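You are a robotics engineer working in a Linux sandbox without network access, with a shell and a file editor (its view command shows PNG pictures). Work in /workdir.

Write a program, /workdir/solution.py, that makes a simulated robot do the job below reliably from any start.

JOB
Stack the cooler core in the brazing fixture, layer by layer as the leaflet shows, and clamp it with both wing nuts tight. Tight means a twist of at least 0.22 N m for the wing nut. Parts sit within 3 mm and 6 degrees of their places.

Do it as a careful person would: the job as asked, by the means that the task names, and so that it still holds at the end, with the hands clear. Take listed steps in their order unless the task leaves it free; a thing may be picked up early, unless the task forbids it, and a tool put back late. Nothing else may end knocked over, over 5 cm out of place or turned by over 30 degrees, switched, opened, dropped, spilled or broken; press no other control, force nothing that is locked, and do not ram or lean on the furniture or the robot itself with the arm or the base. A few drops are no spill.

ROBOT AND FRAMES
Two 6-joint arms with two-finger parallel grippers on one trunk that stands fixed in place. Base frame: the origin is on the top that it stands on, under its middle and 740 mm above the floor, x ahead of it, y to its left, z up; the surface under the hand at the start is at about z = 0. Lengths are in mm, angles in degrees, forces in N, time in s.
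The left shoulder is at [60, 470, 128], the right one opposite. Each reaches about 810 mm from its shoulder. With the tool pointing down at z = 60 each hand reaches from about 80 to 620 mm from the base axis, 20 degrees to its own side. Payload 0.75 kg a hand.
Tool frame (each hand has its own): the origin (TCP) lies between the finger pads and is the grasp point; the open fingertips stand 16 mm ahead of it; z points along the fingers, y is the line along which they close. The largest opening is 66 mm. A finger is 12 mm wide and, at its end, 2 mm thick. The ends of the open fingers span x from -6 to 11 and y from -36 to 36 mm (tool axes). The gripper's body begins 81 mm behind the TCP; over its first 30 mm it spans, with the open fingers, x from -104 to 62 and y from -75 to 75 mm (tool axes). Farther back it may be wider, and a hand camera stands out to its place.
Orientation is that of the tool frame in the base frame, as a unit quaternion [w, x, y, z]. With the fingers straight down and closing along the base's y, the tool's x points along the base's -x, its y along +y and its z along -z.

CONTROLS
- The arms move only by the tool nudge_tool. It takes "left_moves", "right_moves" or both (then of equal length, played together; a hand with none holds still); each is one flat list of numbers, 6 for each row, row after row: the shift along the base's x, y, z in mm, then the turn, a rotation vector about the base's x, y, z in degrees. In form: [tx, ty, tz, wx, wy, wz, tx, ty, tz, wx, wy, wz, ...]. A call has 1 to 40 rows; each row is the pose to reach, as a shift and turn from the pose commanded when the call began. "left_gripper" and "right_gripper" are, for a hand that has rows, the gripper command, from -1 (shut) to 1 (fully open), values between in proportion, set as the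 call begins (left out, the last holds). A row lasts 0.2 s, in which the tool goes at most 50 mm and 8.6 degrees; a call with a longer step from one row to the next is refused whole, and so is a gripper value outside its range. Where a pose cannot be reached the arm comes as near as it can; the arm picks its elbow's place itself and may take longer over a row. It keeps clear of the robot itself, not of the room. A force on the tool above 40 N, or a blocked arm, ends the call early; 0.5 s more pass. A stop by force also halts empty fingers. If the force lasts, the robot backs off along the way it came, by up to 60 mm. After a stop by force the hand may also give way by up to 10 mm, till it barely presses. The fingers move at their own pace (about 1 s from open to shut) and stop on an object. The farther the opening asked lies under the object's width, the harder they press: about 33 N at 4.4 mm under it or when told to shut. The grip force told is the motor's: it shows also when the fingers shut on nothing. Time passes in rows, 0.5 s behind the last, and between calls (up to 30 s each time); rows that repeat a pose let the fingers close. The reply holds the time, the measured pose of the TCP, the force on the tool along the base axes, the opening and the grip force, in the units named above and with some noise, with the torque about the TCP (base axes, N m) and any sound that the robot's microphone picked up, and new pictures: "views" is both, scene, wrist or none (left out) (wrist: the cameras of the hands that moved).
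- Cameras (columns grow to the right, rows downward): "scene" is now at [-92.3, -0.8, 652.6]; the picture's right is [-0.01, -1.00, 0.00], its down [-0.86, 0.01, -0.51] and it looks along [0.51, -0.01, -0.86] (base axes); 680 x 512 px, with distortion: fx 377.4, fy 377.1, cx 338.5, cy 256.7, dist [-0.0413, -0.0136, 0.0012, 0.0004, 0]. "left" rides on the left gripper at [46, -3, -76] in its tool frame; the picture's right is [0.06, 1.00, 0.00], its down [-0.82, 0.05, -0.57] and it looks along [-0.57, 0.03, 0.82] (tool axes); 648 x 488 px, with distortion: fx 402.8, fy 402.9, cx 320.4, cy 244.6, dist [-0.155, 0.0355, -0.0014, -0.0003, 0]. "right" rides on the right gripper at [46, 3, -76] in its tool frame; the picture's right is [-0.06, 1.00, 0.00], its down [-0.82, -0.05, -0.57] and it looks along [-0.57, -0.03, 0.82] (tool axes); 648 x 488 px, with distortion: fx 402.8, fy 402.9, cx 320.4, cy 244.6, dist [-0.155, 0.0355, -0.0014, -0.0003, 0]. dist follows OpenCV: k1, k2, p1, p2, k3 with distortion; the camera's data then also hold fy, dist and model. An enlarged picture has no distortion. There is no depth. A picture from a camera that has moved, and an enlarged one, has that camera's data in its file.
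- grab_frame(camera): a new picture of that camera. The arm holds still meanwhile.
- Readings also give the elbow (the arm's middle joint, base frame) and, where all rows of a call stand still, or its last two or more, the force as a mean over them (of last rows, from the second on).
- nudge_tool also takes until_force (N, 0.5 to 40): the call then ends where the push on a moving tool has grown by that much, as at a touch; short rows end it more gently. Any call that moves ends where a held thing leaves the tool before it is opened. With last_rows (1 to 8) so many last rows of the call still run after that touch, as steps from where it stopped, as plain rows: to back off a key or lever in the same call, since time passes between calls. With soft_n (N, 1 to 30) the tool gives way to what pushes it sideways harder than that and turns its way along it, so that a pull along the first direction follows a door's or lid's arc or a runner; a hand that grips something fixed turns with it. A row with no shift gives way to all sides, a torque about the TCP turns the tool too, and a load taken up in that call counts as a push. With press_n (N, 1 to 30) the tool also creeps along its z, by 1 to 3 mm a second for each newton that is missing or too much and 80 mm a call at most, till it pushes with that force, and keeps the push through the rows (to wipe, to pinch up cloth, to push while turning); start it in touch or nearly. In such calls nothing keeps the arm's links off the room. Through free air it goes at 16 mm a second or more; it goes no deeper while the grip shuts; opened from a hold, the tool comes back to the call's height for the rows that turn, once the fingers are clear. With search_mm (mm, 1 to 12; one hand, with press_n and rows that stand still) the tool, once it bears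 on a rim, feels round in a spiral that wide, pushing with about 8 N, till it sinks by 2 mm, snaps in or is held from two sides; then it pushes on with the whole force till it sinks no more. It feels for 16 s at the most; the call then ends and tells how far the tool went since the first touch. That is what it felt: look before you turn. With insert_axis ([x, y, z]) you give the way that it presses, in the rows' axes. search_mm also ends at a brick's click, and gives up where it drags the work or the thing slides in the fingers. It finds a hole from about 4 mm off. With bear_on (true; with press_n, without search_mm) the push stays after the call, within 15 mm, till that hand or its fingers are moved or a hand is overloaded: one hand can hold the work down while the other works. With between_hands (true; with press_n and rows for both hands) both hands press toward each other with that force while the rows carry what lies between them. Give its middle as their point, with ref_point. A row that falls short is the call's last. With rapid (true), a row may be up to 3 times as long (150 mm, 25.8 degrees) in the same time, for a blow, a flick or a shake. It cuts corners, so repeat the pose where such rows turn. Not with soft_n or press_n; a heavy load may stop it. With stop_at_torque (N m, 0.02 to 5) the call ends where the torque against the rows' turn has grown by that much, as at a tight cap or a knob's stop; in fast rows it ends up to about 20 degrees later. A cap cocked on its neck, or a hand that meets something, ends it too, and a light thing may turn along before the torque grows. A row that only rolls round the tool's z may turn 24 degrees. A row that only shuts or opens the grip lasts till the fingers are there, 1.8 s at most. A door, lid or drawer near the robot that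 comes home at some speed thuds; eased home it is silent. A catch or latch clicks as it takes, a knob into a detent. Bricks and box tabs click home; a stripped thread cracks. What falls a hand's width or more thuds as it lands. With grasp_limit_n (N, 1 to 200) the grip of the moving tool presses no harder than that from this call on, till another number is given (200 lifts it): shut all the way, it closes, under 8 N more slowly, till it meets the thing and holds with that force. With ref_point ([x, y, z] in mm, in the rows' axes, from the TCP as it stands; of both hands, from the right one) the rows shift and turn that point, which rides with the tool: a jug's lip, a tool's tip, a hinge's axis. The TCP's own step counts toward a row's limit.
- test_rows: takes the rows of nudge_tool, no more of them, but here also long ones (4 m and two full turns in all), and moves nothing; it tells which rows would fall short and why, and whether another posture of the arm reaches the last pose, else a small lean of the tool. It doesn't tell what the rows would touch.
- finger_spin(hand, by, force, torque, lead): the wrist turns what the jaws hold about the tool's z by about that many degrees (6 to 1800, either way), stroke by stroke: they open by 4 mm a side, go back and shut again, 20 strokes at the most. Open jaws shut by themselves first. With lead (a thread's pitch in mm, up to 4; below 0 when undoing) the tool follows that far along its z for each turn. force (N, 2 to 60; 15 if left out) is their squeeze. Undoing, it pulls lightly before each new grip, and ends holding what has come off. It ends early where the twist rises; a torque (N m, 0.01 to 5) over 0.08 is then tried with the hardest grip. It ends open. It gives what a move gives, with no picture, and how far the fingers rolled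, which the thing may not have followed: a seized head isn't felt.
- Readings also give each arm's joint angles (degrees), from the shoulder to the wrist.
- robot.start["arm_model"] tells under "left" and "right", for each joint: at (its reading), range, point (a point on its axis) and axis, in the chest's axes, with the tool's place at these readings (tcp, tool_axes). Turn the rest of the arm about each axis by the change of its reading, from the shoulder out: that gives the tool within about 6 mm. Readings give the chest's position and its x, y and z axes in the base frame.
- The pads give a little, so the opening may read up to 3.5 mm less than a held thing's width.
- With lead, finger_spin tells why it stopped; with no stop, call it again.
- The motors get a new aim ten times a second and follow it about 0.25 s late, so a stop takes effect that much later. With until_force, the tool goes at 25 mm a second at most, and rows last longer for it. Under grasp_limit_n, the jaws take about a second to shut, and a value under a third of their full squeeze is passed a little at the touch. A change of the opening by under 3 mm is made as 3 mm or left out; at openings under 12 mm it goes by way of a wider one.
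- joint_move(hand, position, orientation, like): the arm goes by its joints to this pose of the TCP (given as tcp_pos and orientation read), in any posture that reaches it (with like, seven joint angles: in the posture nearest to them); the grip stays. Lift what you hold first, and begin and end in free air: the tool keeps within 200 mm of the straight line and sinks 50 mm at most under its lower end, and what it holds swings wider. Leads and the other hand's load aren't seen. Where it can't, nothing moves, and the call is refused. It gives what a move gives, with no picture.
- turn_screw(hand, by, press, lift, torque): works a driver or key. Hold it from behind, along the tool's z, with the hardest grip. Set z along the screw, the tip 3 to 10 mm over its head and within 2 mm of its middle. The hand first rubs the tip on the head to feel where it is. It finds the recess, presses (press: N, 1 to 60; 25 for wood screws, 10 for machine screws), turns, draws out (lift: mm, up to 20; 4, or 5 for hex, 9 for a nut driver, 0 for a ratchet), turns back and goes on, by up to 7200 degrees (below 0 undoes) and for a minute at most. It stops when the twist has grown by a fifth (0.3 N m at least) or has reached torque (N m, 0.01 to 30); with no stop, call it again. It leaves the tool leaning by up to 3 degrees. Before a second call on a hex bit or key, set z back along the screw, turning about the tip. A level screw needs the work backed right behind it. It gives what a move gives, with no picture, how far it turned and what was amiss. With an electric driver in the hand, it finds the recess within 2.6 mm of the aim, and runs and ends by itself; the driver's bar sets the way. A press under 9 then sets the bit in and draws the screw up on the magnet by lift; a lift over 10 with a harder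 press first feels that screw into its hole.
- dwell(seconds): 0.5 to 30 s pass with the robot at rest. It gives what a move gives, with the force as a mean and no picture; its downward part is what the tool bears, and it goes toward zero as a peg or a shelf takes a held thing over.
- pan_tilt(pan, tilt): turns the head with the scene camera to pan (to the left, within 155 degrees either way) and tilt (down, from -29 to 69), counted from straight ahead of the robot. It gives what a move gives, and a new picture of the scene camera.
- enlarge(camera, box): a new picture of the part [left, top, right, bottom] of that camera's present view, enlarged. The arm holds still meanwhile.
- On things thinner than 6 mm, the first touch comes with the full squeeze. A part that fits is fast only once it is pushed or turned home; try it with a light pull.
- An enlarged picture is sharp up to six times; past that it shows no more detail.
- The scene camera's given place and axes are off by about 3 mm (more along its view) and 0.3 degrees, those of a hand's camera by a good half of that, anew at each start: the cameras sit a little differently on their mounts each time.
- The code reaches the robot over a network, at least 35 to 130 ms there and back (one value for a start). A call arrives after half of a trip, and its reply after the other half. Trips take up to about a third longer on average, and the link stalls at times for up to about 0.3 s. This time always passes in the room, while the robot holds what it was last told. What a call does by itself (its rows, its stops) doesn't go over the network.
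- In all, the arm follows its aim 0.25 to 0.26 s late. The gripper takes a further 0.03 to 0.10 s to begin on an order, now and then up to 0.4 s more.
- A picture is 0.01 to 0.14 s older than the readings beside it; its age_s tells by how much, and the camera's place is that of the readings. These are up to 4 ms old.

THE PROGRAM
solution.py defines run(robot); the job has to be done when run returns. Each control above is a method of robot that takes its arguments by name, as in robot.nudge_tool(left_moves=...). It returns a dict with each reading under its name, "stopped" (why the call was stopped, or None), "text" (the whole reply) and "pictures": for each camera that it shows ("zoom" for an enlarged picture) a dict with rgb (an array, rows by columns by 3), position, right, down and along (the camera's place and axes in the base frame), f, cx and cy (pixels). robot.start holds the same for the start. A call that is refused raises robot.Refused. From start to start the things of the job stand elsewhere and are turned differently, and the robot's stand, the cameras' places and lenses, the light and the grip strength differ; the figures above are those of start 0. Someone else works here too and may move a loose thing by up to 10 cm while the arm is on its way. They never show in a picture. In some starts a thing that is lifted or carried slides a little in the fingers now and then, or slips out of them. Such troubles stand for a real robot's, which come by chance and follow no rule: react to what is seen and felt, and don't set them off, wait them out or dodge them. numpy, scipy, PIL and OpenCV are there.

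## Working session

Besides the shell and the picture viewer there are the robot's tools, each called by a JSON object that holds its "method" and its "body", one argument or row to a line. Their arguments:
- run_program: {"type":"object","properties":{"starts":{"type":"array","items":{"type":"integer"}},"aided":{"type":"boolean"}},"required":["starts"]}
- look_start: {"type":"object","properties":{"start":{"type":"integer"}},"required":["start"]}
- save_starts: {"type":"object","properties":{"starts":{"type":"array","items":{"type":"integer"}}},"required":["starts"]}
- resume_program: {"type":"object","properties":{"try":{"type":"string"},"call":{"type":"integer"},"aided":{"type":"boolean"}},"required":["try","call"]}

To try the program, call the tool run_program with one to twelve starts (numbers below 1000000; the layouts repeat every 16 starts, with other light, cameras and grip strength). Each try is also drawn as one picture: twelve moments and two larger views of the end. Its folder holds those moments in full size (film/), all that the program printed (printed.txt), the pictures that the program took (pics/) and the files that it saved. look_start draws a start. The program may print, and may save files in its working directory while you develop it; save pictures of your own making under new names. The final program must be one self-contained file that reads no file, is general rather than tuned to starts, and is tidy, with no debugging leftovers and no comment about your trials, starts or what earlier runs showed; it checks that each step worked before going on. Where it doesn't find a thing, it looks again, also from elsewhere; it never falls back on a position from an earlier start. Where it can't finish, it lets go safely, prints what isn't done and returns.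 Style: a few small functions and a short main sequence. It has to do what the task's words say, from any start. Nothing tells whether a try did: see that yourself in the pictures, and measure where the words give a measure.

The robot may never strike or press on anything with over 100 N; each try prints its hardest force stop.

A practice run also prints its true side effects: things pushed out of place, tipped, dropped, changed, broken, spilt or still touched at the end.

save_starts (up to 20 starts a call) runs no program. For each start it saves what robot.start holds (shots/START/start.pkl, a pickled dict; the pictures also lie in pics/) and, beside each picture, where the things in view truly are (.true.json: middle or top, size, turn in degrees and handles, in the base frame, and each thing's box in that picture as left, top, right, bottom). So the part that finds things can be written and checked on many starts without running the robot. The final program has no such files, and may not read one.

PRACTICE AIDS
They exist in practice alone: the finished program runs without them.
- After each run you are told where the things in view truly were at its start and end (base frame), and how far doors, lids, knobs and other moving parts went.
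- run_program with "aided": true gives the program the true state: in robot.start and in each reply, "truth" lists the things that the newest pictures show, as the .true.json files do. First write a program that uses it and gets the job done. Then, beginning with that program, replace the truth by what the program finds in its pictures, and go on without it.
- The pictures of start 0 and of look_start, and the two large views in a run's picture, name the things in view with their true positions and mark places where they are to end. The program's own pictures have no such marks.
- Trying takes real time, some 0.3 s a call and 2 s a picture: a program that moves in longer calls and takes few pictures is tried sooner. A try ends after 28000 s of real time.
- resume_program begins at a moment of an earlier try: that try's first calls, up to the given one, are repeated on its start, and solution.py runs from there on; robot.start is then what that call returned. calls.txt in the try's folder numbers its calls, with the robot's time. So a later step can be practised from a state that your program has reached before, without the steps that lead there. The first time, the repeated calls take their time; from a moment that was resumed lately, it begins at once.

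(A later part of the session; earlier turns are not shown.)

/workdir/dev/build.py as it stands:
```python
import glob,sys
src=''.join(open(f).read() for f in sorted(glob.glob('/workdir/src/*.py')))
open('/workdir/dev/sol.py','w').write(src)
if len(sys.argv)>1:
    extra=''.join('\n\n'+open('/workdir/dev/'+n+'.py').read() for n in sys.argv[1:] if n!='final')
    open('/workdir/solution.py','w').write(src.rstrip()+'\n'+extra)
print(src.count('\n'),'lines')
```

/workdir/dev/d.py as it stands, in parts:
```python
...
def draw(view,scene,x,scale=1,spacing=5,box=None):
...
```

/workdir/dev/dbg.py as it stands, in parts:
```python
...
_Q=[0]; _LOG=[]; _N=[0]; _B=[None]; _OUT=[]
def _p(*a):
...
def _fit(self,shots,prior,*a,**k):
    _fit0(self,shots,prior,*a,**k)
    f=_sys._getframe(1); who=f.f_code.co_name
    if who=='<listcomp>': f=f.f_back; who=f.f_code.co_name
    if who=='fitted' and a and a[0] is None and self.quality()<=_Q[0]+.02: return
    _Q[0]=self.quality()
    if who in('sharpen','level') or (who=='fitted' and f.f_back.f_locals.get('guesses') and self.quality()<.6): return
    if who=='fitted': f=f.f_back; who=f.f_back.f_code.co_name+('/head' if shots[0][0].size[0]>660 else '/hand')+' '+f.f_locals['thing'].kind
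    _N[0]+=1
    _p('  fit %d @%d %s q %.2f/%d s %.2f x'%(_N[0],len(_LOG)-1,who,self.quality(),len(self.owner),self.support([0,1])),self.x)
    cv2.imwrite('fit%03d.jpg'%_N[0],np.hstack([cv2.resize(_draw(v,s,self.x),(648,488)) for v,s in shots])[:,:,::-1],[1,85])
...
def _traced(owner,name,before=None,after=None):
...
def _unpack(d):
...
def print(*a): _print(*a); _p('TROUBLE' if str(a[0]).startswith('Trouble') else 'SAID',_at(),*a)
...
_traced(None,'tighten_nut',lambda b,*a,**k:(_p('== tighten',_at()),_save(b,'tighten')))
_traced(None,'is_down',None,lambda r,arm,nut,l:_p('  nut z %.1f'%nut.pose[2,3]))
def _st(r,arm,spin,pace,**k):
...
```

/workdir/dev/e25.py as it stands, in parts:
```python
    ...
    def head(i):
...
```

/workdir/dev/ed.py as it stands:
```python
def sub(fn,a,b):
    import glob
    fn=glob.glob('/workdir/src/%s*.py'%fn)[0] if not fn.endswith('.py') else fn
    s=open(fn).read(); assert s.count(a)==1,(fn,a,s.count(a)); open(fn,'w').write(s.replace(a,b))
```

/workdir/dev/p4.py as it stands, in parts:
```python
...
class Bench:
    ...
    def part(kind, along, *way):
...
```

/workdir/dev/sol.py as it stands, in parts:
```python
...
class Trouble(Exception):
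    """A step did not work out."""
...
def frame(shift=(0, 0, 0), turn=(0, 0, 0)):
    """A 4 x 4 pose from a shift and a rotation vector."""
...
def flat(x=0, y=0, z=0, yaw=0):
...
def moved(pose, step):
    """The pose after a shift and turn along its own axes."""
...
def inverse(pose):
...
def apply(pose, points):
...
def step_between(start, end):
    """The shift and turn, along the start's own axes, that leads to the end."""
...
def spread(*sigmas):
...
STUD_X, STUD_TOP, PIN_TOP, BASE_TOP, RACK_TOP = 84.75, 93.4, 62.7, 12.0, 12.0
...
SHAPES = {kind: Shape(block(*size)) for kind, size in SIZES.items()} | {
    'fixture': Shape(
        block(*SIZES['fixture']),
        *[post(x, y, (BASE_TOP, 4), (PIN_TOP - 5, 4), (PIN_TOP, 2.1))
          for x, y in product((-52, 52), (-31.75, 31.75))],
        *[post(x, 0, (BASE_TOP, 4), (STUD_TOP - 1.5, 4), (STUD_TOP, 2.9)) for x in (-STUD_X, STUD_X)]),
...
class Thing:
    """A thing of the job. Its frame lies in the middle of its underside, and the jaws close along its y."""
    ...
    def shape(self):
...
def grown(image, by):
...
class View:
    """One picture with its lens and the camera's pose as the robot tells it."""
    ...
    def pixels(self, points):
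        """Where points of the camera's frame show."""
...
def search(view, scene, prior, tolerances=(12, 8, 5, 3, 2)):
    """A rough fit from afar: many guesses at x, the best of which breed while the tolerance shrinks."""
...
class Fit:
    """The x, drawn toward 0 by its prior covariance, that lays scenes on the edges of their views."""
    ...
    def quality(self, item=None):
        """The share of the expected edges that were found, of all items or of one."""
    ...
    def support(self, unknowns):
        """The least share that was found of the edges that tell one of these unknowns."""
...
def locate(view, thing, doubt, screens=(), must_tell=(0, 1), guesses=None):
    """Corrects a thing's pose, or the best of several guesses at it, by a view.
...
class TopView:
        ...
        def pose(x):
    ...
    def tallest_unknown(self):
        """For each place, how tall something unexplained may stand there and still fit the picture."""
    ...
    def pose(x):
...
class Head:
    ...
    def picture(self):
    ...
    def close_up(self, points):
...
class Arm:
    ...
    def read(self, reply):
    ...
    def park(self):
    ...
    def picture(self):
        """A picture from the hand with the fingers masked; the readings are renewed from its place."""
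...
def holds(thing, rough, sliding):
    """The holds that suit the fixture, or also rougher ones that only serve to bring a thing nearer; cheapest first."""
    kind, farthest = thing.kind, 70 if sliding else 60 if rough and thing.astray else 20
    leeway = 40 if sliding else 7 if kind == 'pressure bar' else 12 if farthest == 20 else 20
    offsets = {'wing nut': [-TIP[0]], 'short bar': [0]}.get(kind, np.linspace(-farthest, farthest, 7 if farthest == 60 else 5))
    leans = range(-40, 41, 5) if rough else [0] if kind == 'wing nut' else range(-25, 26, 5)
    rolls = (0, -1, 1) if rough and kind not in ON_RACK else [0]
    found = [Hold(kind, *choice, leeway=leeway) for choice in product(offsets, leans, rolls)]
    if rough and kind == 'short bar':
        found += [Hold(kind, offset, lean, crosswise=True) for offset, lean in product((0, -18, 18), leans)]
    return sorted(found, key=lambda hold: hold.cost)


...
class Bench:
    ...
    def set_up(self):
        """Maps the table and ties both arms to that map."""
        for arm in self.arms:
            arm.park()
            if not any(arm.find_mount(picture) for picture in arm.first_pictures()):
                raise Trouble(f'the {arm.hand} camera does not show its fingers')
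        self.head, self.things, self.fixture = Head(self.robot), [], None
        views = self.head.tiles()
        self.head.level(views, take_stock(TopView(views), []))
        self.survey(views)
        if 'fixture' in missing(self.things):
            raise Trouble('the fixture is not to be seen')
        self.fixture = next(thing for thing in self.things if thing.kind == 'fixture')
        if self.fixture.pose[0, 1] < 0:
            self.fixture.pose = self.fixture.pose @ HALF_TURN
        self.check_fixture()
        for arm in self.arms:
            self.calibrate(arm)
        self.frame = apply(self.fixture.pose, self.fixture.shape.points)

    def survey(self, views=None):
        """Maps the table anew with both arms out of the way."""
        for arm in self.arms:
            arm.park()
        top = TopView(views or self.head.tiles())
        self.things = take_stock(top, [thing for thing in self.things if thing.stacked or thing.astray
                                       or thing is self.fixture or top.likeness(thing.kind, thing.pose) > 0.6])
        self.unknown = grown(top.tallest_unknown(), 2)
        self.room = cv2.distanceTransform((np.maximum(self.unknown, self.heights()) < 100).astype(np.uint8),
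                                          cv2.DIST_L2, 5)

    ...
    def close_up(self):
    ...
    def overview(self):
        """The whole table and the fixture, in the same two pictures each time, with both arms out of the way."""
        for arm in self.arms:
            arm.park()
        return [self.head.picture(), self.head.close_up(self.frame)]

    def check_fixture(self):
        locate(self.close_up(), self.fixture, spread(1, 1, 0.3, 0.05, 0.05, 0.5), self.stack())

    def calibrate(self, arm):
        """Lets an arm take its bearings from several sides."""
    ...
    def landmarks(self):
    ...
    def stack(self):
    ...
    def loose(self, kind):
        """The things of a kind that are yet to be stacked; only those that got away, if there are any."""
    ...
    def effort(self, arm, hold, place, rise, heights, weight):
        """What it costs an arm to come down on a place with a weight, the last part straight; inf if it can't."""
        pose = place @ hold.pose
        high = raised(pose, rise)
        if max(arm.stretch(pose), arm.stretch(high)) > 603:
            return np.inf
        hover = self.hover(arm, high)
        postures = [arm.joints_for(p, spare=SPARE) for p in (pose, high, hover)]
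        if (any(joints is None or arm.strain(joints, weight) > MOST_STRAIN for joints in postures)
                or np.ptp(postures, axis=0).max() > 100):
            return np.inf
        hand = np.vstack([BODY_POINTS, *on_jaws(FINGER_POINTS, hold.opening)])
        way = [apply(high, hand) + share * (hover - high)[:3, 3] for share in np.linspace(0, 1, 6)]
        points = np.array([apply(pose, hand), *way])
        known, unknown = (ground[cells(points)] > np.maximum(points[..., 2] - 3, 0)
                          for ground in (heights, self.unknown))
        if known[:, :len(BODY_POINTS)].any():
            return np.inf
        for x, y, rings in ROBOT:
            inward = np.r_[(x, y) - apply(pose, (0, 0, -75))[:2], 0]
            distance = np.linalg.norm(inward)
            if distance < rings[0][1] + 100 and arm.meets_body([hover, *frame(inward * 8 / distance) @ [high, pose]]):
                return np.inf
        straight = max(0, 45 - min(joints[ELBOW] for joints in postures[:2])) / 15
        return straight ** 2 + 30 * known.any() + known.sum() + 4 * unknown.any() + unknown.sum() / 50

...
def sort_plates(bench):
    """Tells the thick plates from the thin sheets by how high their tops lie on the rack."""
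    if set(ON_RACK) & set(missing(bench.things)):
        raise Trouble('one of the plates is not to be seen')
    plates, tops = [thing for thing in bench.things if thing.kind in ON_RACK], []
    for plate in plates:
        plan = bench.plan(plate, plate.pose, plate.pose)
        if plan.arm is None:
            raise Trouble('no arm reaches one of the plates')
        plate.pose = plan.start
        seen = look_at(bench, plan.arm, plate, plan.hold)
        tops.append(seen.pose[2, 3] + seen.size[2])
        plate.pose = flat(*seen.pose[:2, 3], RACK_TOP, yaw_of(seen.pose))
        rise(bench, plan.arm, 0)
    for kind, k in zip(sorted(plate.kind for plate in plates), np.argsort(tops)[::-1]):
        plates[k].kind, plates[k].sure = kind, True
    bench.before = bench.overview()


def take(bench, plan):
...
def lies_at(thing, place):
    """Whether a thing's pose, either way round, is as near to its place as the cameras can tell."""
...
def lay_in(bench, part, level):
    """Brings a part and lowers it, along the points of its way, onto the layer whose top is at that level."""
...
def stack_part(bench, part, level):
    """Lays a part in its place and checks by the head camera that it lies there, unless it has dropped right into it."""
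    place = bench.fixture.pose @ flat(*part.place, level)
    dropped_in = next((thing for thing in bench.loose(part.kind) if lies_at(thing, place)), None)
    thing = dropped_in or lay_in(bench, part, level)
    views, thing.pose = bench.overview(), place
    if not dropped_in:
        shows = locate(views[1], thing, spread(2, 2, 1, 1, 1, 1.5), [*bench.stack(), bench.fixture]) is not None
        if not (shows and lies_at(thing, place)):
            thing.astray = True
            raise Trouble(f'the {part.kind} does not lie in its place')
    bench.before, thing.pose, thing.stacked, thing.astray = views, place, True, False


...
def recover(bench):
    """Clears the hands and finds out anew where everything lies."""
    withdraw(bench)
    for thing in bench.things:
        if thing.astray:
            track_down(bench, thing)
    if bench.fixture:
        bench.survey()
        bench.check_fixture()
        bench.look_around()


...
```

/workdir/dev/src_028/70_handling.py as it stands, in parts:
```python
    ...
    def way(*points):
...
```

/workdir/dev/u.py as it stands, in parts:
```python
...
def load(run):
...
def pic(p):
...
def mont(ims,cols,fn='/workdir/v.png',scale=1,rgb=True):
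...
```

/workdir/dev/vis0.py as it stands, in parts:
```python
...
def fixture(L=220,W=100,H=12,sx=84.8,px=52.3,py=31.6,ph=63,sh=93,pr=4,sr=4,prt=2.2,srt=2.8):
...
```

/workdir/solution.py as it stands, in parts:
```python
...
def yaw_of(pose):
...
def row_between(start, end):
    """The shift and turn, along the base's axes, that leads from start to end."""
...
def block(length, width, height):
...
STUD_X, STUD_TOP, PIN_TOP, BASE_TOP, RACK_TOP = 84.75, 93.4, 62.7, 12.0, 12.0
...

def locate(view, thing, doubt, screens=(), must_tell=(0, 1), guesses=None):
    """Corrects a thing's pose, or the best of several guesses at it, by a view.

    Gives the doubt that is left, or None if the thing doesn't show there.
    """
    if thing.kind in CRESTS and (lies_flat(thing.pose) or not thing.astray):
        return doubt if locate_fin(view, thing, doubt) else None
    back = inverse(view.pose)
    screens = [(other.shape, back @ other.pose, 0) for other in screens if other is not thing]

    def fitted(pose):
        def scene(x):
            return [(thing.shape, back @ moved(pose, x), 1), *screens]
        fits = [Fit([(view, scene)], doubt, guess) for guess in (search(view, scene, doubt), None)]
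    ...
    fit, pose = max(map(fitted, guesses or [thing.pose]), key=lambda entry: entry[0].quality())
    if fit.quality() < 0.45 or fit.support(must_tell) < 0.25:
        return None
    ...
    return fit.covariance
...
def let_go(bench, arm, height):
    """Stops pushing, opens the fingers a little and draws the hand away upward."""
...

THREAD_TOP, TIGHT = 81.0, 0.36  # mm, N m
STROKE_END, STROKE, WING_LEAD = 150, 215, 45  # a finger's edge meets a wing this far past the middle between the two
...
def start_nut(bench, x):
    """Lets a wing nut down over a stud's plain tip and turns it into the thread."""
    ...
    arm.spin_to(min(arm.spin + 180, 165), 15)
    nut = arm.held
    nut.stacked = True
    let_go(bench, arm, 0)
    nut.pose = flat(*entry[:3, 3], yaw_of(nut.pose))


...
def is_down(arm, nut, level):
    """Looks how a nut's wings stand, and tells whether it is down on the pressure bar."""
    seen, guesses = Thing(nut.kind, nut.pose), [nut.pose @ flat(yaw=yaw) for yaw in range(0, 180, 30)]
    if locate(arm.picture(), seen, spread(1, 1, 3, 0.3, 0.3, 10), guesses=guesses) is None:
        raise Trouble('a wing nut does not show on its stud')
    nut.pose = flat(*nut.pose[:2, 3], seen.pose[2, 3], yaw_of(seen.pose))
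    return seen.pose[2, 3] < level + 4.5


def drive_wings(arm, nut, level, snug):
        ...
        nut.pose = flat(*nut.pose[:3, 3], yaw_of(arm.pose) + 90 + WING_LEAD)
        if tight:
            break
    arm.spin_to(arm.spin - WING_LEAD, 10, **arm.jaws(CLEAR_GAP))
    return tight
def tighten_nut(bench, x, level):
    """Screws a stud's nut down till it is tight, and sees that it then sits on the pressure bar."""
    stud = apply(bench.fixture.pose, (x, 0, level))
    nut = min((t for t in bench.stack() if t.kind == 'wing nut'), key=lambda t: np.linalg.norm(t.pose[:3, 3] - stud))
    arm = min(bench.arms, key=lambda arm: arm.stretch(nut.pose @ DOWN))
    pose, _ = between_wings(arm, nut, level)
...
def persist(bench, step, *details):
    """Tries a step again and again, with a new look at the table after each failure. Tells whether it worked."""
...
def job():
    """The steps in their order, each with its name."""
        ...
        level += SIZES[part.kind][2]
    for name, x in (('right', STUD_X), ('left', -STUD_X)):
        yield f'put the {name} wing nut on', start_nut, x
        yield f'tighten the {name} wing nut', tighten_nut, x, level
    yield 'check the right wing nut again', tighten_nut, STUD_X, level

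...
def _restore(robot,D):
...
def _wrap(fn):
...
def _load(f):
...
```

```bash
cd /workdir/dev; cat > p12.py <<'E'
from ed import sub
sub('60',"60 if rough and thing.astray else 20","60 if rough and (thing.astray or thing.weight < 0.5) else 20")
sub('60',"frame(inward * 8 / distance)","frame(inward * 6 / distance)")
sub('60',"""        self.unknown = grown(top.tallest_unknown(), 2)
""","""        self.unknown = np.minimum(grown(top.tallest_unknown(), 2), np.maximum(self.unknown, 25 if self.fixture else 200))
""")
sub('60',"""        self.check_fixture()
        for arm in self.arms:
            self.calibrate(arm)
        self.frame = apply(self.fixture.pose, self.fixture.shape.points)
""","""        self.frame = apply(self.fixture.pose, self.fixture.shape.points)
        self.overview()
        for arm in self.arms:
            self.calibrate(arm)
""")
sub('60','''        """The whole table and the fixture, in the same two pictures each time, with both arms out of the way."""
        for arm in self.arms:
            arm.park()
        return [self.head.picture(), self.head.close_up(self.frame)]

    def check_fixture(self):
        locate(self.close_up(), self.fixture, spread(1, 1, 0.3, 0.05, 0.05, 0.5), self.stack())
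''','''        """The table and the fixture, in the same two pictures each time. Notes where the fixture has got to."""
        for arm in self.arms:
            arm.park()
        views, back = [self.head.picture(), self.head.close_up(self.frame)], inverse(self.fixture.pose)
        if locate(views[1], self.fixture, spread(8, 8, 0.05, 0.02, 0.02, 4), self.landmarks()) is None:
            raise Trouble('the fixture is not where it was')
        for thing in self.stack():
            thing.pose = self.fixture.pose @ back @ thing.pose
        return views
''')
sub('90',"""        bench.survey()
        bench.check_fixture()
""","""        bench.overview()
        bench.survey()
""")
sub('70','''    place = bench.fixture.pose @ flat(*part.place, level)
    dropped_in = next((thing for thing in bench.loose(part.kind) if lies_at(thing, place)), None)
    thing = dropped_in or lay_in(bench, part, level)
    views, thing.pose = bench.overview(), place
    if not dropped_in:
''','''    spot = flat(*part.place, level)
    dropped_in = next((thing for thing in bench.loose(part.kind) if lies_at(thing, bench.fixture.pose @ spot)), None)
    thing = dropped_in or lay_in(bench, part, level)
    views = bench.overview()
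    thing.pose = place = bench.fixture.pose @ spot
    if not dropped_in:
''')
E
python3 p12.py; python3 build.py; cat > e32.py <<'E'
from d import *
import zlib
exec(open('dbg.py').read().split('def _unpack')[1].join(['def _unpack','']).split('def _save')[0])
for run in sorted(glob.glob('/workdir/runs/032_start*')):
    fs=sorted(glob.glob(run+'/state_nut_*.z')+glob.glob(run+'/state_trouble_*.z')[-1:]+glob.glob(run+'/state_narrow*.z')[:1],key=lambda f:int(f.split('_')[-1][:-2]))
    for f in fs:
        D=pickle.loads(zlib.decompress(open(f,'rb').read())); th=[]
        for d in D['things']: t=Thing(d['kind'],d['pose']); t.__dict__.update(d); th.append(t)
        fx=[t for t in th if t.kind=='fixture'][0]; v=_unpack(D['before'][1]); v.open[:]=1; p0=fx.pose; out=[]
        for st in ((0,0,0),(10,-6,5),(-14,8,-7)):
            fx.pose=p0@flat(st[0],st[1],0,st[2]); sh=fx.pose@inverse(p0); sc=[Thing(t.kind,sh@t.pose) for t in th if t.stacked and t.kind!='wing nut']; t0=time.process_time()
            r=locate(v,fx,spread(8,8,.05,.02,.02,4),sc); out.append((r is not None,step_between(p0,fx.pose)[[0,1,5]].round(1).tolist()))
        print(f.split('/')[-2:],out,'%.1fs'%(time.process_time()-t0))
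E
python3 e32.py
```

```text
1765 lines
['032_start66', 'state_narrowfin_281.z'] [(True, [0.1, -0.0, -0.0]), (True, [0.1, -0.0, -0.0]), (True, [0.0, 0.1, -0.0])] 0.5s
['032_start66', 'state_nut_617.z'] [(True, [0.0, 0.1, -0.0]), (True, [0.1, 0.8, 0.0]), (True, [0.1, 0.4, -0.2])] 0.5s
['032_start66', 'state_nut_689.z'] [(True, [0.0, 0.1, -0.0]), (True, [0.1, 0.8, 0.0]), (True, [0.1, 0.4, -0.2])] 0.6s
['032_start67', 'state_narrowfin_343.z'] [(True, [-0.0, 0.0, -0.0]), (True, [-0.0, 0.0, 0.0]), (True, [-0.0, 0.0, -0.0])] 0.5s
['032_start67', 'state_nut_698.z'] [(True, [0.0, 0.1, -0.0]), (True, [0.0, 0.8, -0.0]), (True, [0.0, 0.8, -0.0])] 0.5s
['032_start67', 'state_nut_786.z'] [(True, [0.0, 0.1, -0.0]), (True, [0.0, 0.8, -0.0]), (True, [0.0, 0.8, -0.0])] 0.5s
['032_start67', 'state_trouble_855.z'] [(True, [0.3, -1.1, 1.9]), (True, [0.3, -1.0, 1.9]), (True, [0.3, -1.1, 1.9])] 0.5s
['032_start69', 'state_narrowfin_261.z'] [(True, [-0.0, 0.0, -0.0]), (True, [-0.0, 0.0, -0.0]), (True, [0.0, 0.4, -0.2])] 0.5s
['032_start69', 'state_nut_591.z'] [(True, [0.1, 0.5, -0.2]), (True, [0.2, 0.8, 0.0]), (True, [0.1, 0.8, -0.0])] 0.5s
['032_start69', 'state_nut_664.z'] [(True, [0.1, 0.5, -0.2]), (True, [0.2, 0.8, 0.0]), (True, [0.1, 0.8, -0.0])] 0.5s
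['032_start70', 'state_narrowfin_430.z'] [(True, [0.0, -0.1, 0.0]), (True, [-0.0, 0.5, 0.1]), (True, [-0.0, 0.2, -0.1])] 0.5s
['032_start70', 'state_trouble_904.z'] [(True, [-0.0, 0.2, 0.1]), (True, [0.0, -0.2, -0.1]), (True, [0.0, -0.1, -0.1])] 0.5s
['032_start74', 'state_narrowfin_287.z'] [(True, [-0.0, 0.1, 0.1]), (True, [-0.1, 0.4, 0.1]), (True, [-0.1, 0.4, 0.1])] 0.5s
['032_start74', 'state_trouble_292.z'] [(True, [-0.0, 0.1, 0.1]), (True, [-0.1, 0.4, 0.1]), (True, [-0.1, 0.4, 0.1])] 0.5s
['032_start74', 'state_nut_748.z'] [(True, [-0.0, 0.0, 0.0]), (True, [-0.1, 0.4, 0.2]), (True, [-0.0, -0.0, -0.0])] 0.5s
['032_start76', 'state_trouble_169.z'] [(True, [-0.0, 0.0, -0.0]), (True, [-0.0, 0.0, -0.0]), (True, [0.0, -0.3, -0.2])] 0.5s
['032_start76', 'state_narrowfin_350.z'] [(True, [-0.0, -0.0, -0.0]), (True, [-0.0, 0.0, -0.0]), (True, [-0.0, 0.4, -0.2])] 0.5s
['032_start76', 'state_nut_734.z'] [(True, [-0.0, 0.1, 0.0]), (True, [0.1, 0.5, -0.2]), (True, [0.0, 0.5, -0.2])] 0.5s
['032_start76', 'state_nut_806.z'] [(True, [-0.0, 0.1, 0.0]), (True, [0.1, 0.5, -0.2]), (True, [0.0, 0.5, -0.2])] 0.5s
['032_start78', 'state_narrowfin_276.z'] [(True, [-0.0, -0.0, 0.0]), (True, [-0.0, -0.0, 0.0]), (True, [-0.1, 0.1, -0.1])] 0.5s
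['032_start78', 'state_trouble_669.z'] [(True, [0.0, 0.1, -0.0]), (True, [-0.0, 0.7, 0.0]), (True, [-0.0, 0.7, -0.0])] 0.5s
['032_start78', 'state_nut_803.z'] [(True, [-0.1, 0.2, 0.2]), (True, [-0.0, 0.7, 0.0]), (True, [0.0, 0.2, -0.2])] 0.5s
['032_start78', 'state_nut_881.z'] [(True, [-0.1, 0.2, 0.2]), (True, [-0.0, 0.7, 0.0]), (True, [0.0, 0.2, -0.2])] 0.5s
['032_start79', 'state_narrowfin_289.z'] [(True, [0.0, 0.0, -0.0]), (True, [0.0, 0.0, -0.0]), (True, [0.0, 0.0, -0.0])] 0.5s
['032_start79', 'state_nut_640.z'] [(True, [0.0, 0.1, -0.0]), (True, [0.0, 0.1, -0.0]), (True, [-0.0, 0.1, -0.0])] 0.5s
['032_start79', 'state_nut_713.z'] [(True, [0.0, 0.1, -0.0]), (True, [0.0, 0.1, -0.0]), (True, [-0.0, 0.1, -0.0])] 0.5s
```

```bash
cd /workdir/dev; cat > p13.py <<'E'
from ed import sub
sub('60',"""        self.overview()
        for arm in self.arms:
            self.calibrate(arm)
""","""        locate(self.close_up(), self.fixture, spread(1, 1, 0.3, 0.05, 0.05, 0.5))
        for arm in self.arms:
            self.calibrate(arm)
""")
sub('60','''        views, back = [self.head.picture(), self.head.close_up(self.frame)], inverse(self.fixture.pose)
        if locate(views[1], self.fixture, spread(8, 8, 0.05, 0.02, 0.02, 4), self.landmarks()) is None:
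            raise Trouble('the fixture is not where it was')
        for thing in self.stack():
            thing.pose = self.fixture.pose @ back @ thing.pose
        return views
''','''        views, seen = [self.head.picture(), self.head.close_up(self.frame)], copy(self.fixture)
        if locate(views[1], seen, spread(8, 8, 0.05, 0.02, 0.02, 4), self.stack()) is None:
            raise Trouble('the fixture is not where it was')
        shift = seen.pose @ inverse(self.fixture.pose)
        if np.linalg.norm(step_between(self.fixture.pose, seen.pose) * (1, 1, 0, 0, 0, 1.5)) > 1.2:
            for thing in (self.fixture, *self.stack()):
                thing.pose = shift @ thing.pose
        return views
''')
E
python3 p13.py; python3 build.py; cat > e33.py <<'E'
from d import *
import zlib
exec(open('dbg.py').read().split('def _unpack')[1].join(['def _unpack','']).split('def _save')[0])
# head close-ups with and without nuts
ims=[]
for run in sorted(glob.glob('/workdir/runs/032_start*')):
    L=pickle.load(open(run+'/log.pkl','rb'))
    f=glob.glob(run+'/state_end_*.z')[0]; D=pickle.loads(zlib.decompress(open(f,'rb').read()))
    print(run,[ (i,n) for i,(n,k,r,_) in enumerate(L) if n=='enlarge'][-4:],len(L),[f.split('_')[-1] for f in glob.glob(run+'/state_tighten*')][:3])
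E
python3 e33.py; ls ../runs/032_start69/pics | tail -12
```

```text
1767 lines
/workdir/runs/032_start66 [(570, 'enlarge'), (581, 'enlarge'), (603, 'enlarge'), (617, 'enlarge')] 797 ['639.z', '719.z', '770.z']
/workdir/runs/032_start67 [(920, 'enlarge'), (921, 'enlarge'), (922, 'enlarge'), (923, 'enlarge')] 935 ['831.z', '869.z', '905.z']
/workdir/runs/032_start69 [(537, 'enlarge'), (549, 'enlarge'), (577, 'enlarge'), (591, 'enlarge')] 770 ['743.z', '692.z', '616.z']
/workdir/runs/032_start70 [(908, 'enlarge'), (909, 'enlarge'), (910, 'enlarge'), (911, 'enlarge')] 912 []
/workdir/runs/032_start74 [(1632, 'enlarge'), (1633, 'enlarge'), (1634, 'enlarge'), (1635, 'enlarge')] 1720 ['1453.z', '1361.z', '1542.z']
/workdir/runs/032_start76 [(674, 'enlarge'), (687, 'enlarge'), (722, 'enlarge'), (734, 'enlarge')] 926 ['898.z', '849.z', '758.z']
/workdir/runs/032_start78 [(747, 'enlarge'), (760, 'enlarge'), (792, 'enlarge'), (803, 'enlarge')] 1024 ['831.z', '998.z', '941.z']
/workdir/runs/032_start79 [(583, 'enlarge'), (593, 'enlarge'), (625, 'enlarge'), (640, 'enlarge')] 840 ['664.z', '758.z', '814.z']
731_right.json
731_right.png
737_right.json
737_right.png
754_left.json
754_left.png
796_left.json
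796_left.png
807_right.json
807_right.png
818_right.json
818_right.png
```

```bash
cd /workdir/dev; cat > e33.py <<'E'
from d import *
import zlib
exec(open('dbg.py').read().split('def _unpack')[1].join(['def _unpack','']).split('def _save')[0])
ims=[]
def test(v,fx,th,tag,show):
    for x in (STUD_X,-STUD_X):
        back=inverse(v.pose); best=[]
        for yaw in range(0,180,30):
            p=fx.pose@flat(x,0,78,yaw); d=spread(1,1,3,.3,.3,10)
            sc=lambda u,p=p:[(SHAPES['wing nut'],back@moved(p,u),1),(fx.shape,back@fx.pose,0)]
            for g in (search(v,sc,d),None):
                f=Fit([(v,sc)],d,g); best.append((f.quality(),f.support([0,1]),moved(p,f.x)[2,3],yaw+f.x[5],sc,f.x))
        b=max(best,key=first); print(tag,x,np.round(b[:4],2))
        if show:
            c=v.pixels(apply(back@fx.pose,(x,0,85))); c=np.clip(c,80,v.size-80); ims.append(draw(v,b[4],b[5],2,box=(c[0]-80,c[1]-80,c[0]+80,c[1]+80))[:318,:318])
for s in (66,67,69,74,76,78,79):
    run='/workdir/runs/032_start%d'%s
    D=pickle.loads(zlib.decompress(open(sorted(glob.glob(run+'/state_nut_*.z'))[0],'rb').read())); th=[Thing(d['kind'],d['pose']) for d in D['things']]; fx=[t for t in th if t.kind=='fixture'][0]
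    v=_unpack(D['before'][1]); v.open[:]=1; test(v,fx,th,'%d bare'%s,s in(67,74))
    if s in(67,74):
        L=pickle.load(open(run+'/log.pkl','rb')); v=View(pic([r for n,k,r,_ in L if n=='enlarge'][-1]['pictures']['zoom'])); v.pose=D['corr']@v.pose
        print(locate(v,fx,spread(8,8,.05,.02,.02,4)) is not None); test(v,fx,th,'%d end'%s,1)
mont(ims,4)
E
python3 e33.py
```

```text
66 bare 84.75 [  0.34   0.24  71.42 150.66]
66 bare -84.75 [  0.32   0.29  70.87 138.  ]
67 bare 84.75 [ 0.33  0.29 77.16 -3.33]
67 bare -84.75 [ 0.46  0.4  83.09 29.37]
True
67 end 84.75 [ 0.92  0.9  75.52 -1.35]
67 end -84.75 [ 0.4   0.35 82.72 27.13]
69 bare 84.75 [ 0.33  0.29 83.2  -9.53]
69 bare -84.75 [ 0.41  0.42 83.39  6.82]
74 bare 84.75 [ 0.28  0.25 77.71 86.84]
74 bare -84.75 [ 0.31  0.3  82.92 26.81]
True
74 end 84.75 [ 0.95  0.95 81.31 78.78]
74 end -84.75 [ 0.57  0.55 82.37 44.87]
76 bare 84.75 [ 0.32  0.24 69.06 32.1 ]
76 bare -84.75 [ 0.35  0.22 69.35 35.53]
78 bare 84.75 [ 0.33  0.3  70.03 43.33]
78 bare -84.75 [ 0.34  0.25 69.56 32.76]
79 bare 84.75 [ 0.34  0.32 83.39 -4.52]
79 bare -84.75 [ 0.35  0.27 82.22 11.09]
```

View /workdir/v.png

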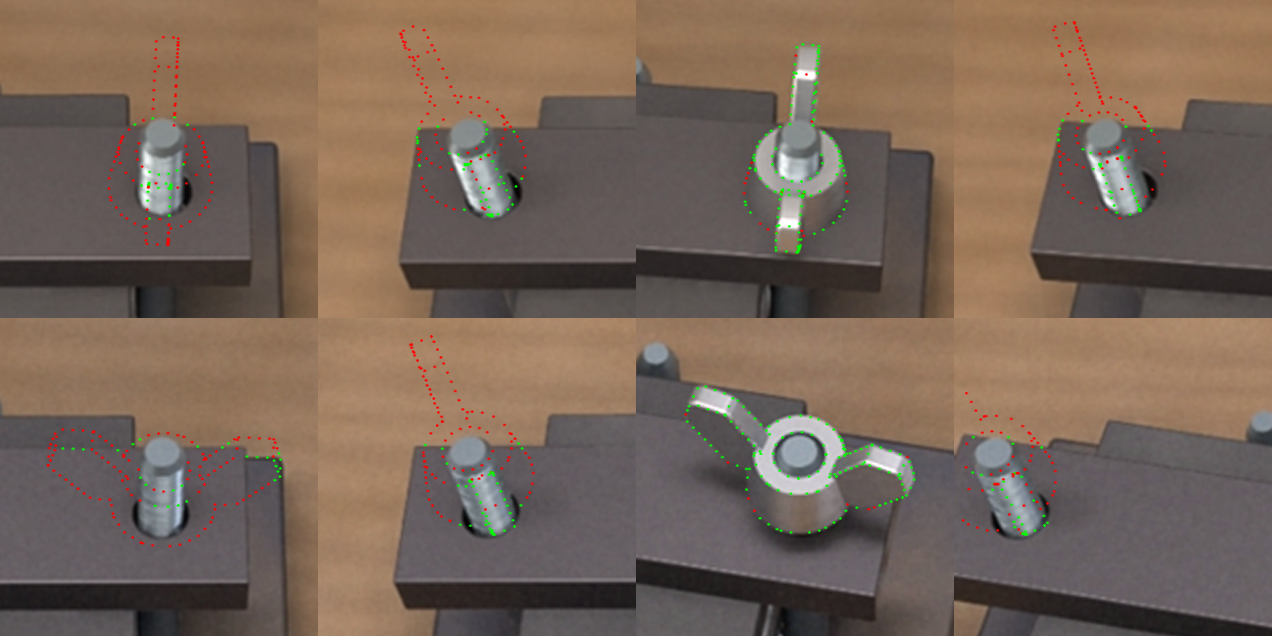

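```bash
cd /workdir/dev; cat > p14.py <<'E'
from ed import sub
sub('30',"must_tell=(0, 1), guesses=None):","must_tell=(0, 1), guesses=None, least=0.45):")
sub('30',"if fit.quality() < 0.45 or fit.support","if fit.quality() < least or fit.support")
sub('80',"81.0, 0.36","81.0, 0.33")
sub('80','''    nut = arm.held
    nut.stacked = True
    let_go(bench, arm, 0)
    nut.pose = flat(*entry[:3, 3], yaw_of(nut.pose))
''','''    arm.held.stacked = True
    let_go(bench, arm, STUD_TOP + 40)


def locate_nut(view, nut, screens=(), least=0.45):
    """Corrects the height and the turn of a wing nut that should sit on a stud. Tells whether it does."""
    seen, guesses = copy(nut), [nut.pose @ flat(yaw=yaw) for yaw in range(0, 180, 30)]
    if locate(view, seen, spread(1, 1, 3, 0.3, 0.3, 10), screens, guesses=guesses, least=least) is None:
        return False
    nut.pose = flat(*nut.pose[:2, 3], seen.pose[2, 3], yaw_of(seen.pose))
    return True


def put_nut_on(bench, x):
    """Gives the wing nut that the head camera shows on a stud, after putting one there if need be."""
    while True:
        views = bench.overview()
        seen = Thing('wing nut', bench.fixture.pose @ flat(x, 0, THREAD_TOP - 3))
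        distance, nut = min(((np.linalg.norm(row_between(thing.pose, seen.pose)[:2]), thing) for thing in bench.things
                             if thing.kind == seen.kind), key=first, default=(np.inf, None))
        if nut and locate_nut(bench.head.close_up(apply(seen.pose, block(60, 60, 20))), seen, [bench.fixture], 0.65):
            bench.before, nut.pose, nut.stacked, nut.astray = views, seen.pose, True, False
            return nut
        if distance < STUD_X and nut.stacked:
            nut.stacked, nut.astray = False, True
            raise Trouble('the wing nut does not sit on its stud')
        start_nut(bench, x)
''')
sub('80','''    seen, guesses = Thing(nut.kind, nut.pose), [nut.pose @ flat(yaw=yaw) for yaw in range(0, 180, 30)]
    if locate(arm.picture(), seen, spread(1, 1, 3, 0.3, 0.3, 10), guesses=guesses) is None:
        raise Trouble('a wing nut does not show on its stud')
    nut.pose = flat(*nut.pose[:2, 3], seen.pose[2, 3], yaw_of(seen.pose))
    return seen.pose[2, 3] < level + 4.5
''','''    if not locate_nut(arm.picture(), nut):
        raise Trouble('a wing nut does not show between the fingers')
    return nut.pose[2, 3] < level + 4.5
''')
sub('80','''        if tight:
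            break
''','''        snug = snug and twists[-1] > 0.13
        if tight:
            break
''')
sub('80','''    stud = apply(bench.fixture.pose, (x, 0, level))
    nut = min((t for t in bench.stack() if t.kind == 'wing nut'), key=lambda t: np.linalg.norm(t.pose[:3, 3] - stud))
''','''    nut = put_nut_on(bench, x)
''')
sub('90','''    for name, x in (('right', STUD_X), ('left', -STUD_X)):
        yield f'put the {name} wing nut on', start_nut, x
        yield f'tighten the {name} wing nut', tighten_nut, x, level
''','''    yield 'put the right wing nut on', put_nut_on, STUD_X
    yield 'put the left wing nut on', put_nut_on, -STUD_X
    yield 'tighten the right wing nut', tighten_nut, STUD_X, level
    yield 'tighten the left wing nut', tighten_nut, -STUD_X, level
''')
sub('dbg.py',"_traced(None,'is_down',None,lambda r,arm,nut,l:_p('  nut z %.1f'%nut.pose[2,3]))","_traced(None,'locate_nut',None,lambda r,v,nut,*a:_p('  nut',r,'z %.1f'%nut.pose[2,3]))\n_traced(Bench,'overview',lambda b:_Q.append(b.fixture.pose),lambda r,b:_Q[-1] is b.fixture.pose or _p('  FIXTURE MOVED',step_between(_Q[-1],b.fixture.pose)))")
sub('dbg.py',"    if who in('sharpen','level') or","    if who=='fitted' and f.f_back.f_back.f_code.co_name=='overview' and self.quality()>.6: return\n    if who in('sharpen','level') or")
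E
python3 p14.py; python3 build.py dbg x0; python3 -c "import ast;ast.parse(open('/workdir/solution.py').read())"; cat x0.py
```

```text
1789 lines
run=_wrap(run)
```

```bash
cd /workdir/dev; cat > r.py <<'E'
"""r.py RUN CALL NSTEPS [extras]: builds solution.py to go on from a saved state"""
import sys,os
run,call,n=sys.argv[1:4]
open('xr.py','w').write('''
def _exp(robot):
    bench=_restore(robot,_load('%s/state_*_%s.z'))
    for a in bench.arms: a.read(robot.start)
    k=2+len(bench.stack())
    for step in list(job())[k:k+%s]:
        if not persist(bench,*step[1:]): _p('GAVE UP'); break
    persist(bench,withdraw)
run=_wrap(_exp)
'''%(run,call,n))
os.system('python3 build.py dbg %s xr'%' '.join(sys.argv[4:]))
E
python3 r.py 032_start69 591 9; sed -n 590,593p ../runs/032_start69/calls.txt | cut -c1-100; sed -n 585,588p ../runs/032_start70/calls.txt | cut -c1-100
```

```text
1789 lines
590 1191.8 s grab_frame
591 1192.2 s enlarge
592 1192.7 s test_rows
593 1192.8 s test_rows
585 961.3 s grab_frame
586 961.4 s enlarge
587 963.3 s test_rows
588 963.4 s test_rows
```

{"method": "resume_program", "body": {
  "try": "032_start69",
  "call": 591
}}

```text
start 69: the program ran to its end; ended at 1734 s after 221 calls; force stops 0; side effects: none; picture: runs/033_start69/film.png
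truly, at the start (base frame, mm): thick side plate middle [564.0, -285.0, 15.0], turned -95.0 degrees; short bar middle [321.0, -383.0, 5.0], turned 76.0 degrees; short bar middle [79.0, -344.0, 5.0], turned -161.0 degrees; wide fin middle [311.0, 142.0, 5.0], turned -170.0 degrees; thin parting sheet middle [479.0, -278.0, 13.0], turned -95.0 degrees; long bar middle [572.0, 230.0, 5.0], turned -116.0 degrees; long bar middle [455.0, 229.0, 5.0], turned -106.0 degrees; narrow fin middle [380.0, 284.0, 5.0], turned -78.0 degrees; thin parting sheet middle [395.0, -270.0, 13.0], turned -95.0 degrees; short bar middle [106.0, 118.0, 5.0], turned 52.0 degrees; short bar middle [156.0, -85.0, 5.0], turned 54.0 degrees; wide fin middle [133.0, 301.0, 5.0], turned 18.0 degrees; thick side plate middle [310.0, -263.0, 15.0], turned -95.0 degrees; graphite block middle [389.0, -29.0, 5.0], turned -85.0 degrees; pressure bar middle [507.0, -60.0, 5.0], turned -97.0 degrees; wing nut middle [224.0, -350.0, 10.0], turned -117.0 degrees
truly, at the end (base frame, mm): thick side plate middle [259.0, -31.0, 52.0], turned -90.0 degrees; short bar middle [260.0, -106.0, 22.0], turned -90.0 degrees; short bar middle [260.0, 44.0, 45.0], turned 90.0 degrees; wide fin middle [260.0, -32.0, 45.0], turned 89.0 degrees; thin parting sheet middle [260.0, -31.0, 39.0], turned 90.0 degrees; long bar middle [239.0, -33.0, 33.0], turned -90.0 degrees; long bar middle [282.0, -31.0, 33.0], turned -90.0 degrees; thin parting sheet middle [260.0, -30.0, 28.0], turned 90.0 degrees; short bar middle [261.0, 44.0, 22.0], turned 90.0 degrees; short bar middle [258.0, -106.0, 45.0], turned -91.0 degrees; wide fin middle [260.0, -31.0, 22.0], turned -90.0 degrees; thick side plate middle [259.0, -30.0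, 14.0], turned 90.0 degrees; graphite block middle [260.0, -30.0, 60.0], turned 90.0 degrees; pressure bar middle [260.0, -31.0, 70.0], turned -90.0 degrees; wing nut middle [260.0, 54.0, 85.0], turned 71.0 degrees; wing nut middle [259.0, -115.0, 85.0], turned 67.0 degrees
calls 222 real 396 s
```

```bash
cd /workdir; grep -vE "^  (lower|trim)|spin 1(49|50)/150" runs/033_start69/trace.txt | cut -c1-110 | grep -vE "take_bear|look_at|check_" | awk '{printf "%s | ", ($1=="spin")? $2" "$4 : ($1=="fit")? $4" "$8 : $0} END{print ""}'; cd dev; python3 r.py 032_start70 586 1
```

```text
  nut False z 77.7 | == nut @3 t1192 |  take right wing nut [ 397.1 -388.7    0. ] yaw 60 hold [-4.1  0.   4. ] lean 0 cost 0.1  to [ 265.9 -115.9    |   top 20.0 |  took gap 38.5 force 24.3 @13 t1209 | 58/59 0.03 | locate_nut/head 0.98/117 |   nut True z 80.8 |   nut False z 77.7 | == nut @45 t1260 |  take right wing nut [ 230.2 -351.2    0. ] yaw 153 hold [-4.1  0.   4. ] lean 0 cost 0.5  to [265.9  53.6  80 |   top 20.0 |  took gap 37.4 force 25.2 @53 t1282 | 68/68 0.01 | locate_nut/head 0.61/119 | locate_nut/head 0.97/123 |   nut True z 81.3 | == tighten @87 t1342 | locate_nut/head 0.96/117 |   nut True z 80.8 | locate_nut/hand 0.89/141 | locate_nut/hand 0.60/142 |   nut True z 82.2 |   @129 nudge_tool stopped: stopped in row 11 (right hand): the torque grew by the amount asked; the commanded  | 10/150 -0.03 | 17/18 0.02 | 25/25 0.27 | 32/33 0.40 | -11/-13 0.00 | locate_nut/hand 0.78/137 |   nut True z 76.0 | == tighten @137 t1501 | locate_nut/head 0.64/119 | locate_nut/head 0.97/123 |   nut True z 81.2 | locate_nut/hand 0.92/153 | locate_nut/hand 0.89/154 |   nut True z 82.7 |   @184 nudge_tool stopped: stopped in row 14 (left hand): the torque grew by the amount asked; the commanded p |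 62/150 0.02 | 69/70 0.20 | 77/77 0.32 | 84/85 0.46 | 41/39 -0.03 | locate_nut/hand 0.88/144 | locate_nut/hand 0.85/146 |   nut True z 76.4 | == tighten @192 t1671 | locate_nut/head 0.93/110 | locate_nut/head 0.90/111 |   nut True z 74.8 | locate_nut/hand 0.79/116 | locate_nut/hand 0.77/116 |   nut True z 75.0 | -7/-6 0.05 | 1/1 -0.02 | 9/9 -0.01 | 17/17 0.03 | 25/25 0.02 | 32/33 0.28 | 39/40 0.46 | -3/-6 -0.06 | locate_nut/hand 0.86/132 | locate_nut/hand 0.86/133 |   nut True z 75.2 | 
1789 lines
```

{"method": "resume_program", "body": {
  "try": "032_start70",
  "call": 586
}}

```text
start 70: the program ran to its end; ended at 1143 s after 630 calls; force stops 0; side effects: none; picture: runs/034_start70/film.png
truly, at the start (base frame, mm): thick side plate middle [510.0, -206.0, 15.0], turned -92.0 degrees; short bar middle [523.0, 34.0, 5.0], turned -99.0 degrees; short bar middle [458.0, 39.0, 5.0], turned -176.0 degrees; wide fin middle [310.0, 337.0, 5.0], turned -78.0 degrees; thin parting sheet middle [425.0, -203.0, 13.0], turned -92.0 degrees; long bar middle [460.0, 278.0, 5.0], turned -87.0 degrees; long bar middle [550.0, 178.0, 5.0], turned 85.0 degrees; narrow fin middle [397.0, 341.0, 5.0], turned -87.0 degrees; thin parting sheet middle [340.0, -200.0, 13.0], turned -92.0 degrees; short bar middle [163.0, 253.0, 5.0], turned 60.0 degrees; short bar middle [169.0, 68.0, 5.0], turned 9.0 degrees; wide fin middle [205.0, 420.0, 5.0], turned 72.0 degrees; thick side plate middle [255.0, -197.0, 15.0], turned -92.0 degrees; graphite block middle [417.0, 121.0, 5.0], turned 2.0 degrees; pressure bar middle [604.0, 197.0, 5.0], turned 92.0 degrees; wing nut middle [248.0, -330.0, 10.0], turned -178.0 degrees
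truly, at the end (base frame, mm): thick side plate middle [510.0, -206.0, 15.0], turned -92.0 degrees; short bar middle [523.0, 34.0, 5.0], turned -99.0 degrees; short bar middle [261.0, -6.0, 45.0], turned -90.0 degrees; wide fin middle [259.0, 69.0, 22.0], turned 90.0 degrees; thin parting sheet middle [261.0, 71.0, 39.0], turned 90.0 degrees; long bar middle [238.0, 68.0, 33.0], turned -90.0 degrees; thin parting sheet middle [260.0, 69.0, 28.0], turned 90.0 degrees; short bar middle [259.0, 146.0, 22.0], turned 90.0 degrees; short bar middle [261.0, -6.0, 22.0], turned -90.0 degrees; wide fin middle [261.0, 69.0, 45.0], turned -90.0 degrees; thick side plate middle [260.0, 70.0, 15.0], turned 90.0 degrees; graphite block middle [417.0, 121.0, 5.0], turned 2.0 degrees; pressure bar middle [604.0, 197.0, 5.0], turned 92.0 degrees; wing nut middle [248.0, -330.0, 10.0], turned -178.0 degrees; wing nut middle [627.0, -277.0, 10.0], turned 3.0 degrees; short threaded boss middle [245.0, 540.0, 12.0], turned 0.0 degrees
calls 631 real 196 s
```

```bash
cd /workdir/dev; python3 build.py dbg x0
```

```text
1789 lines
```

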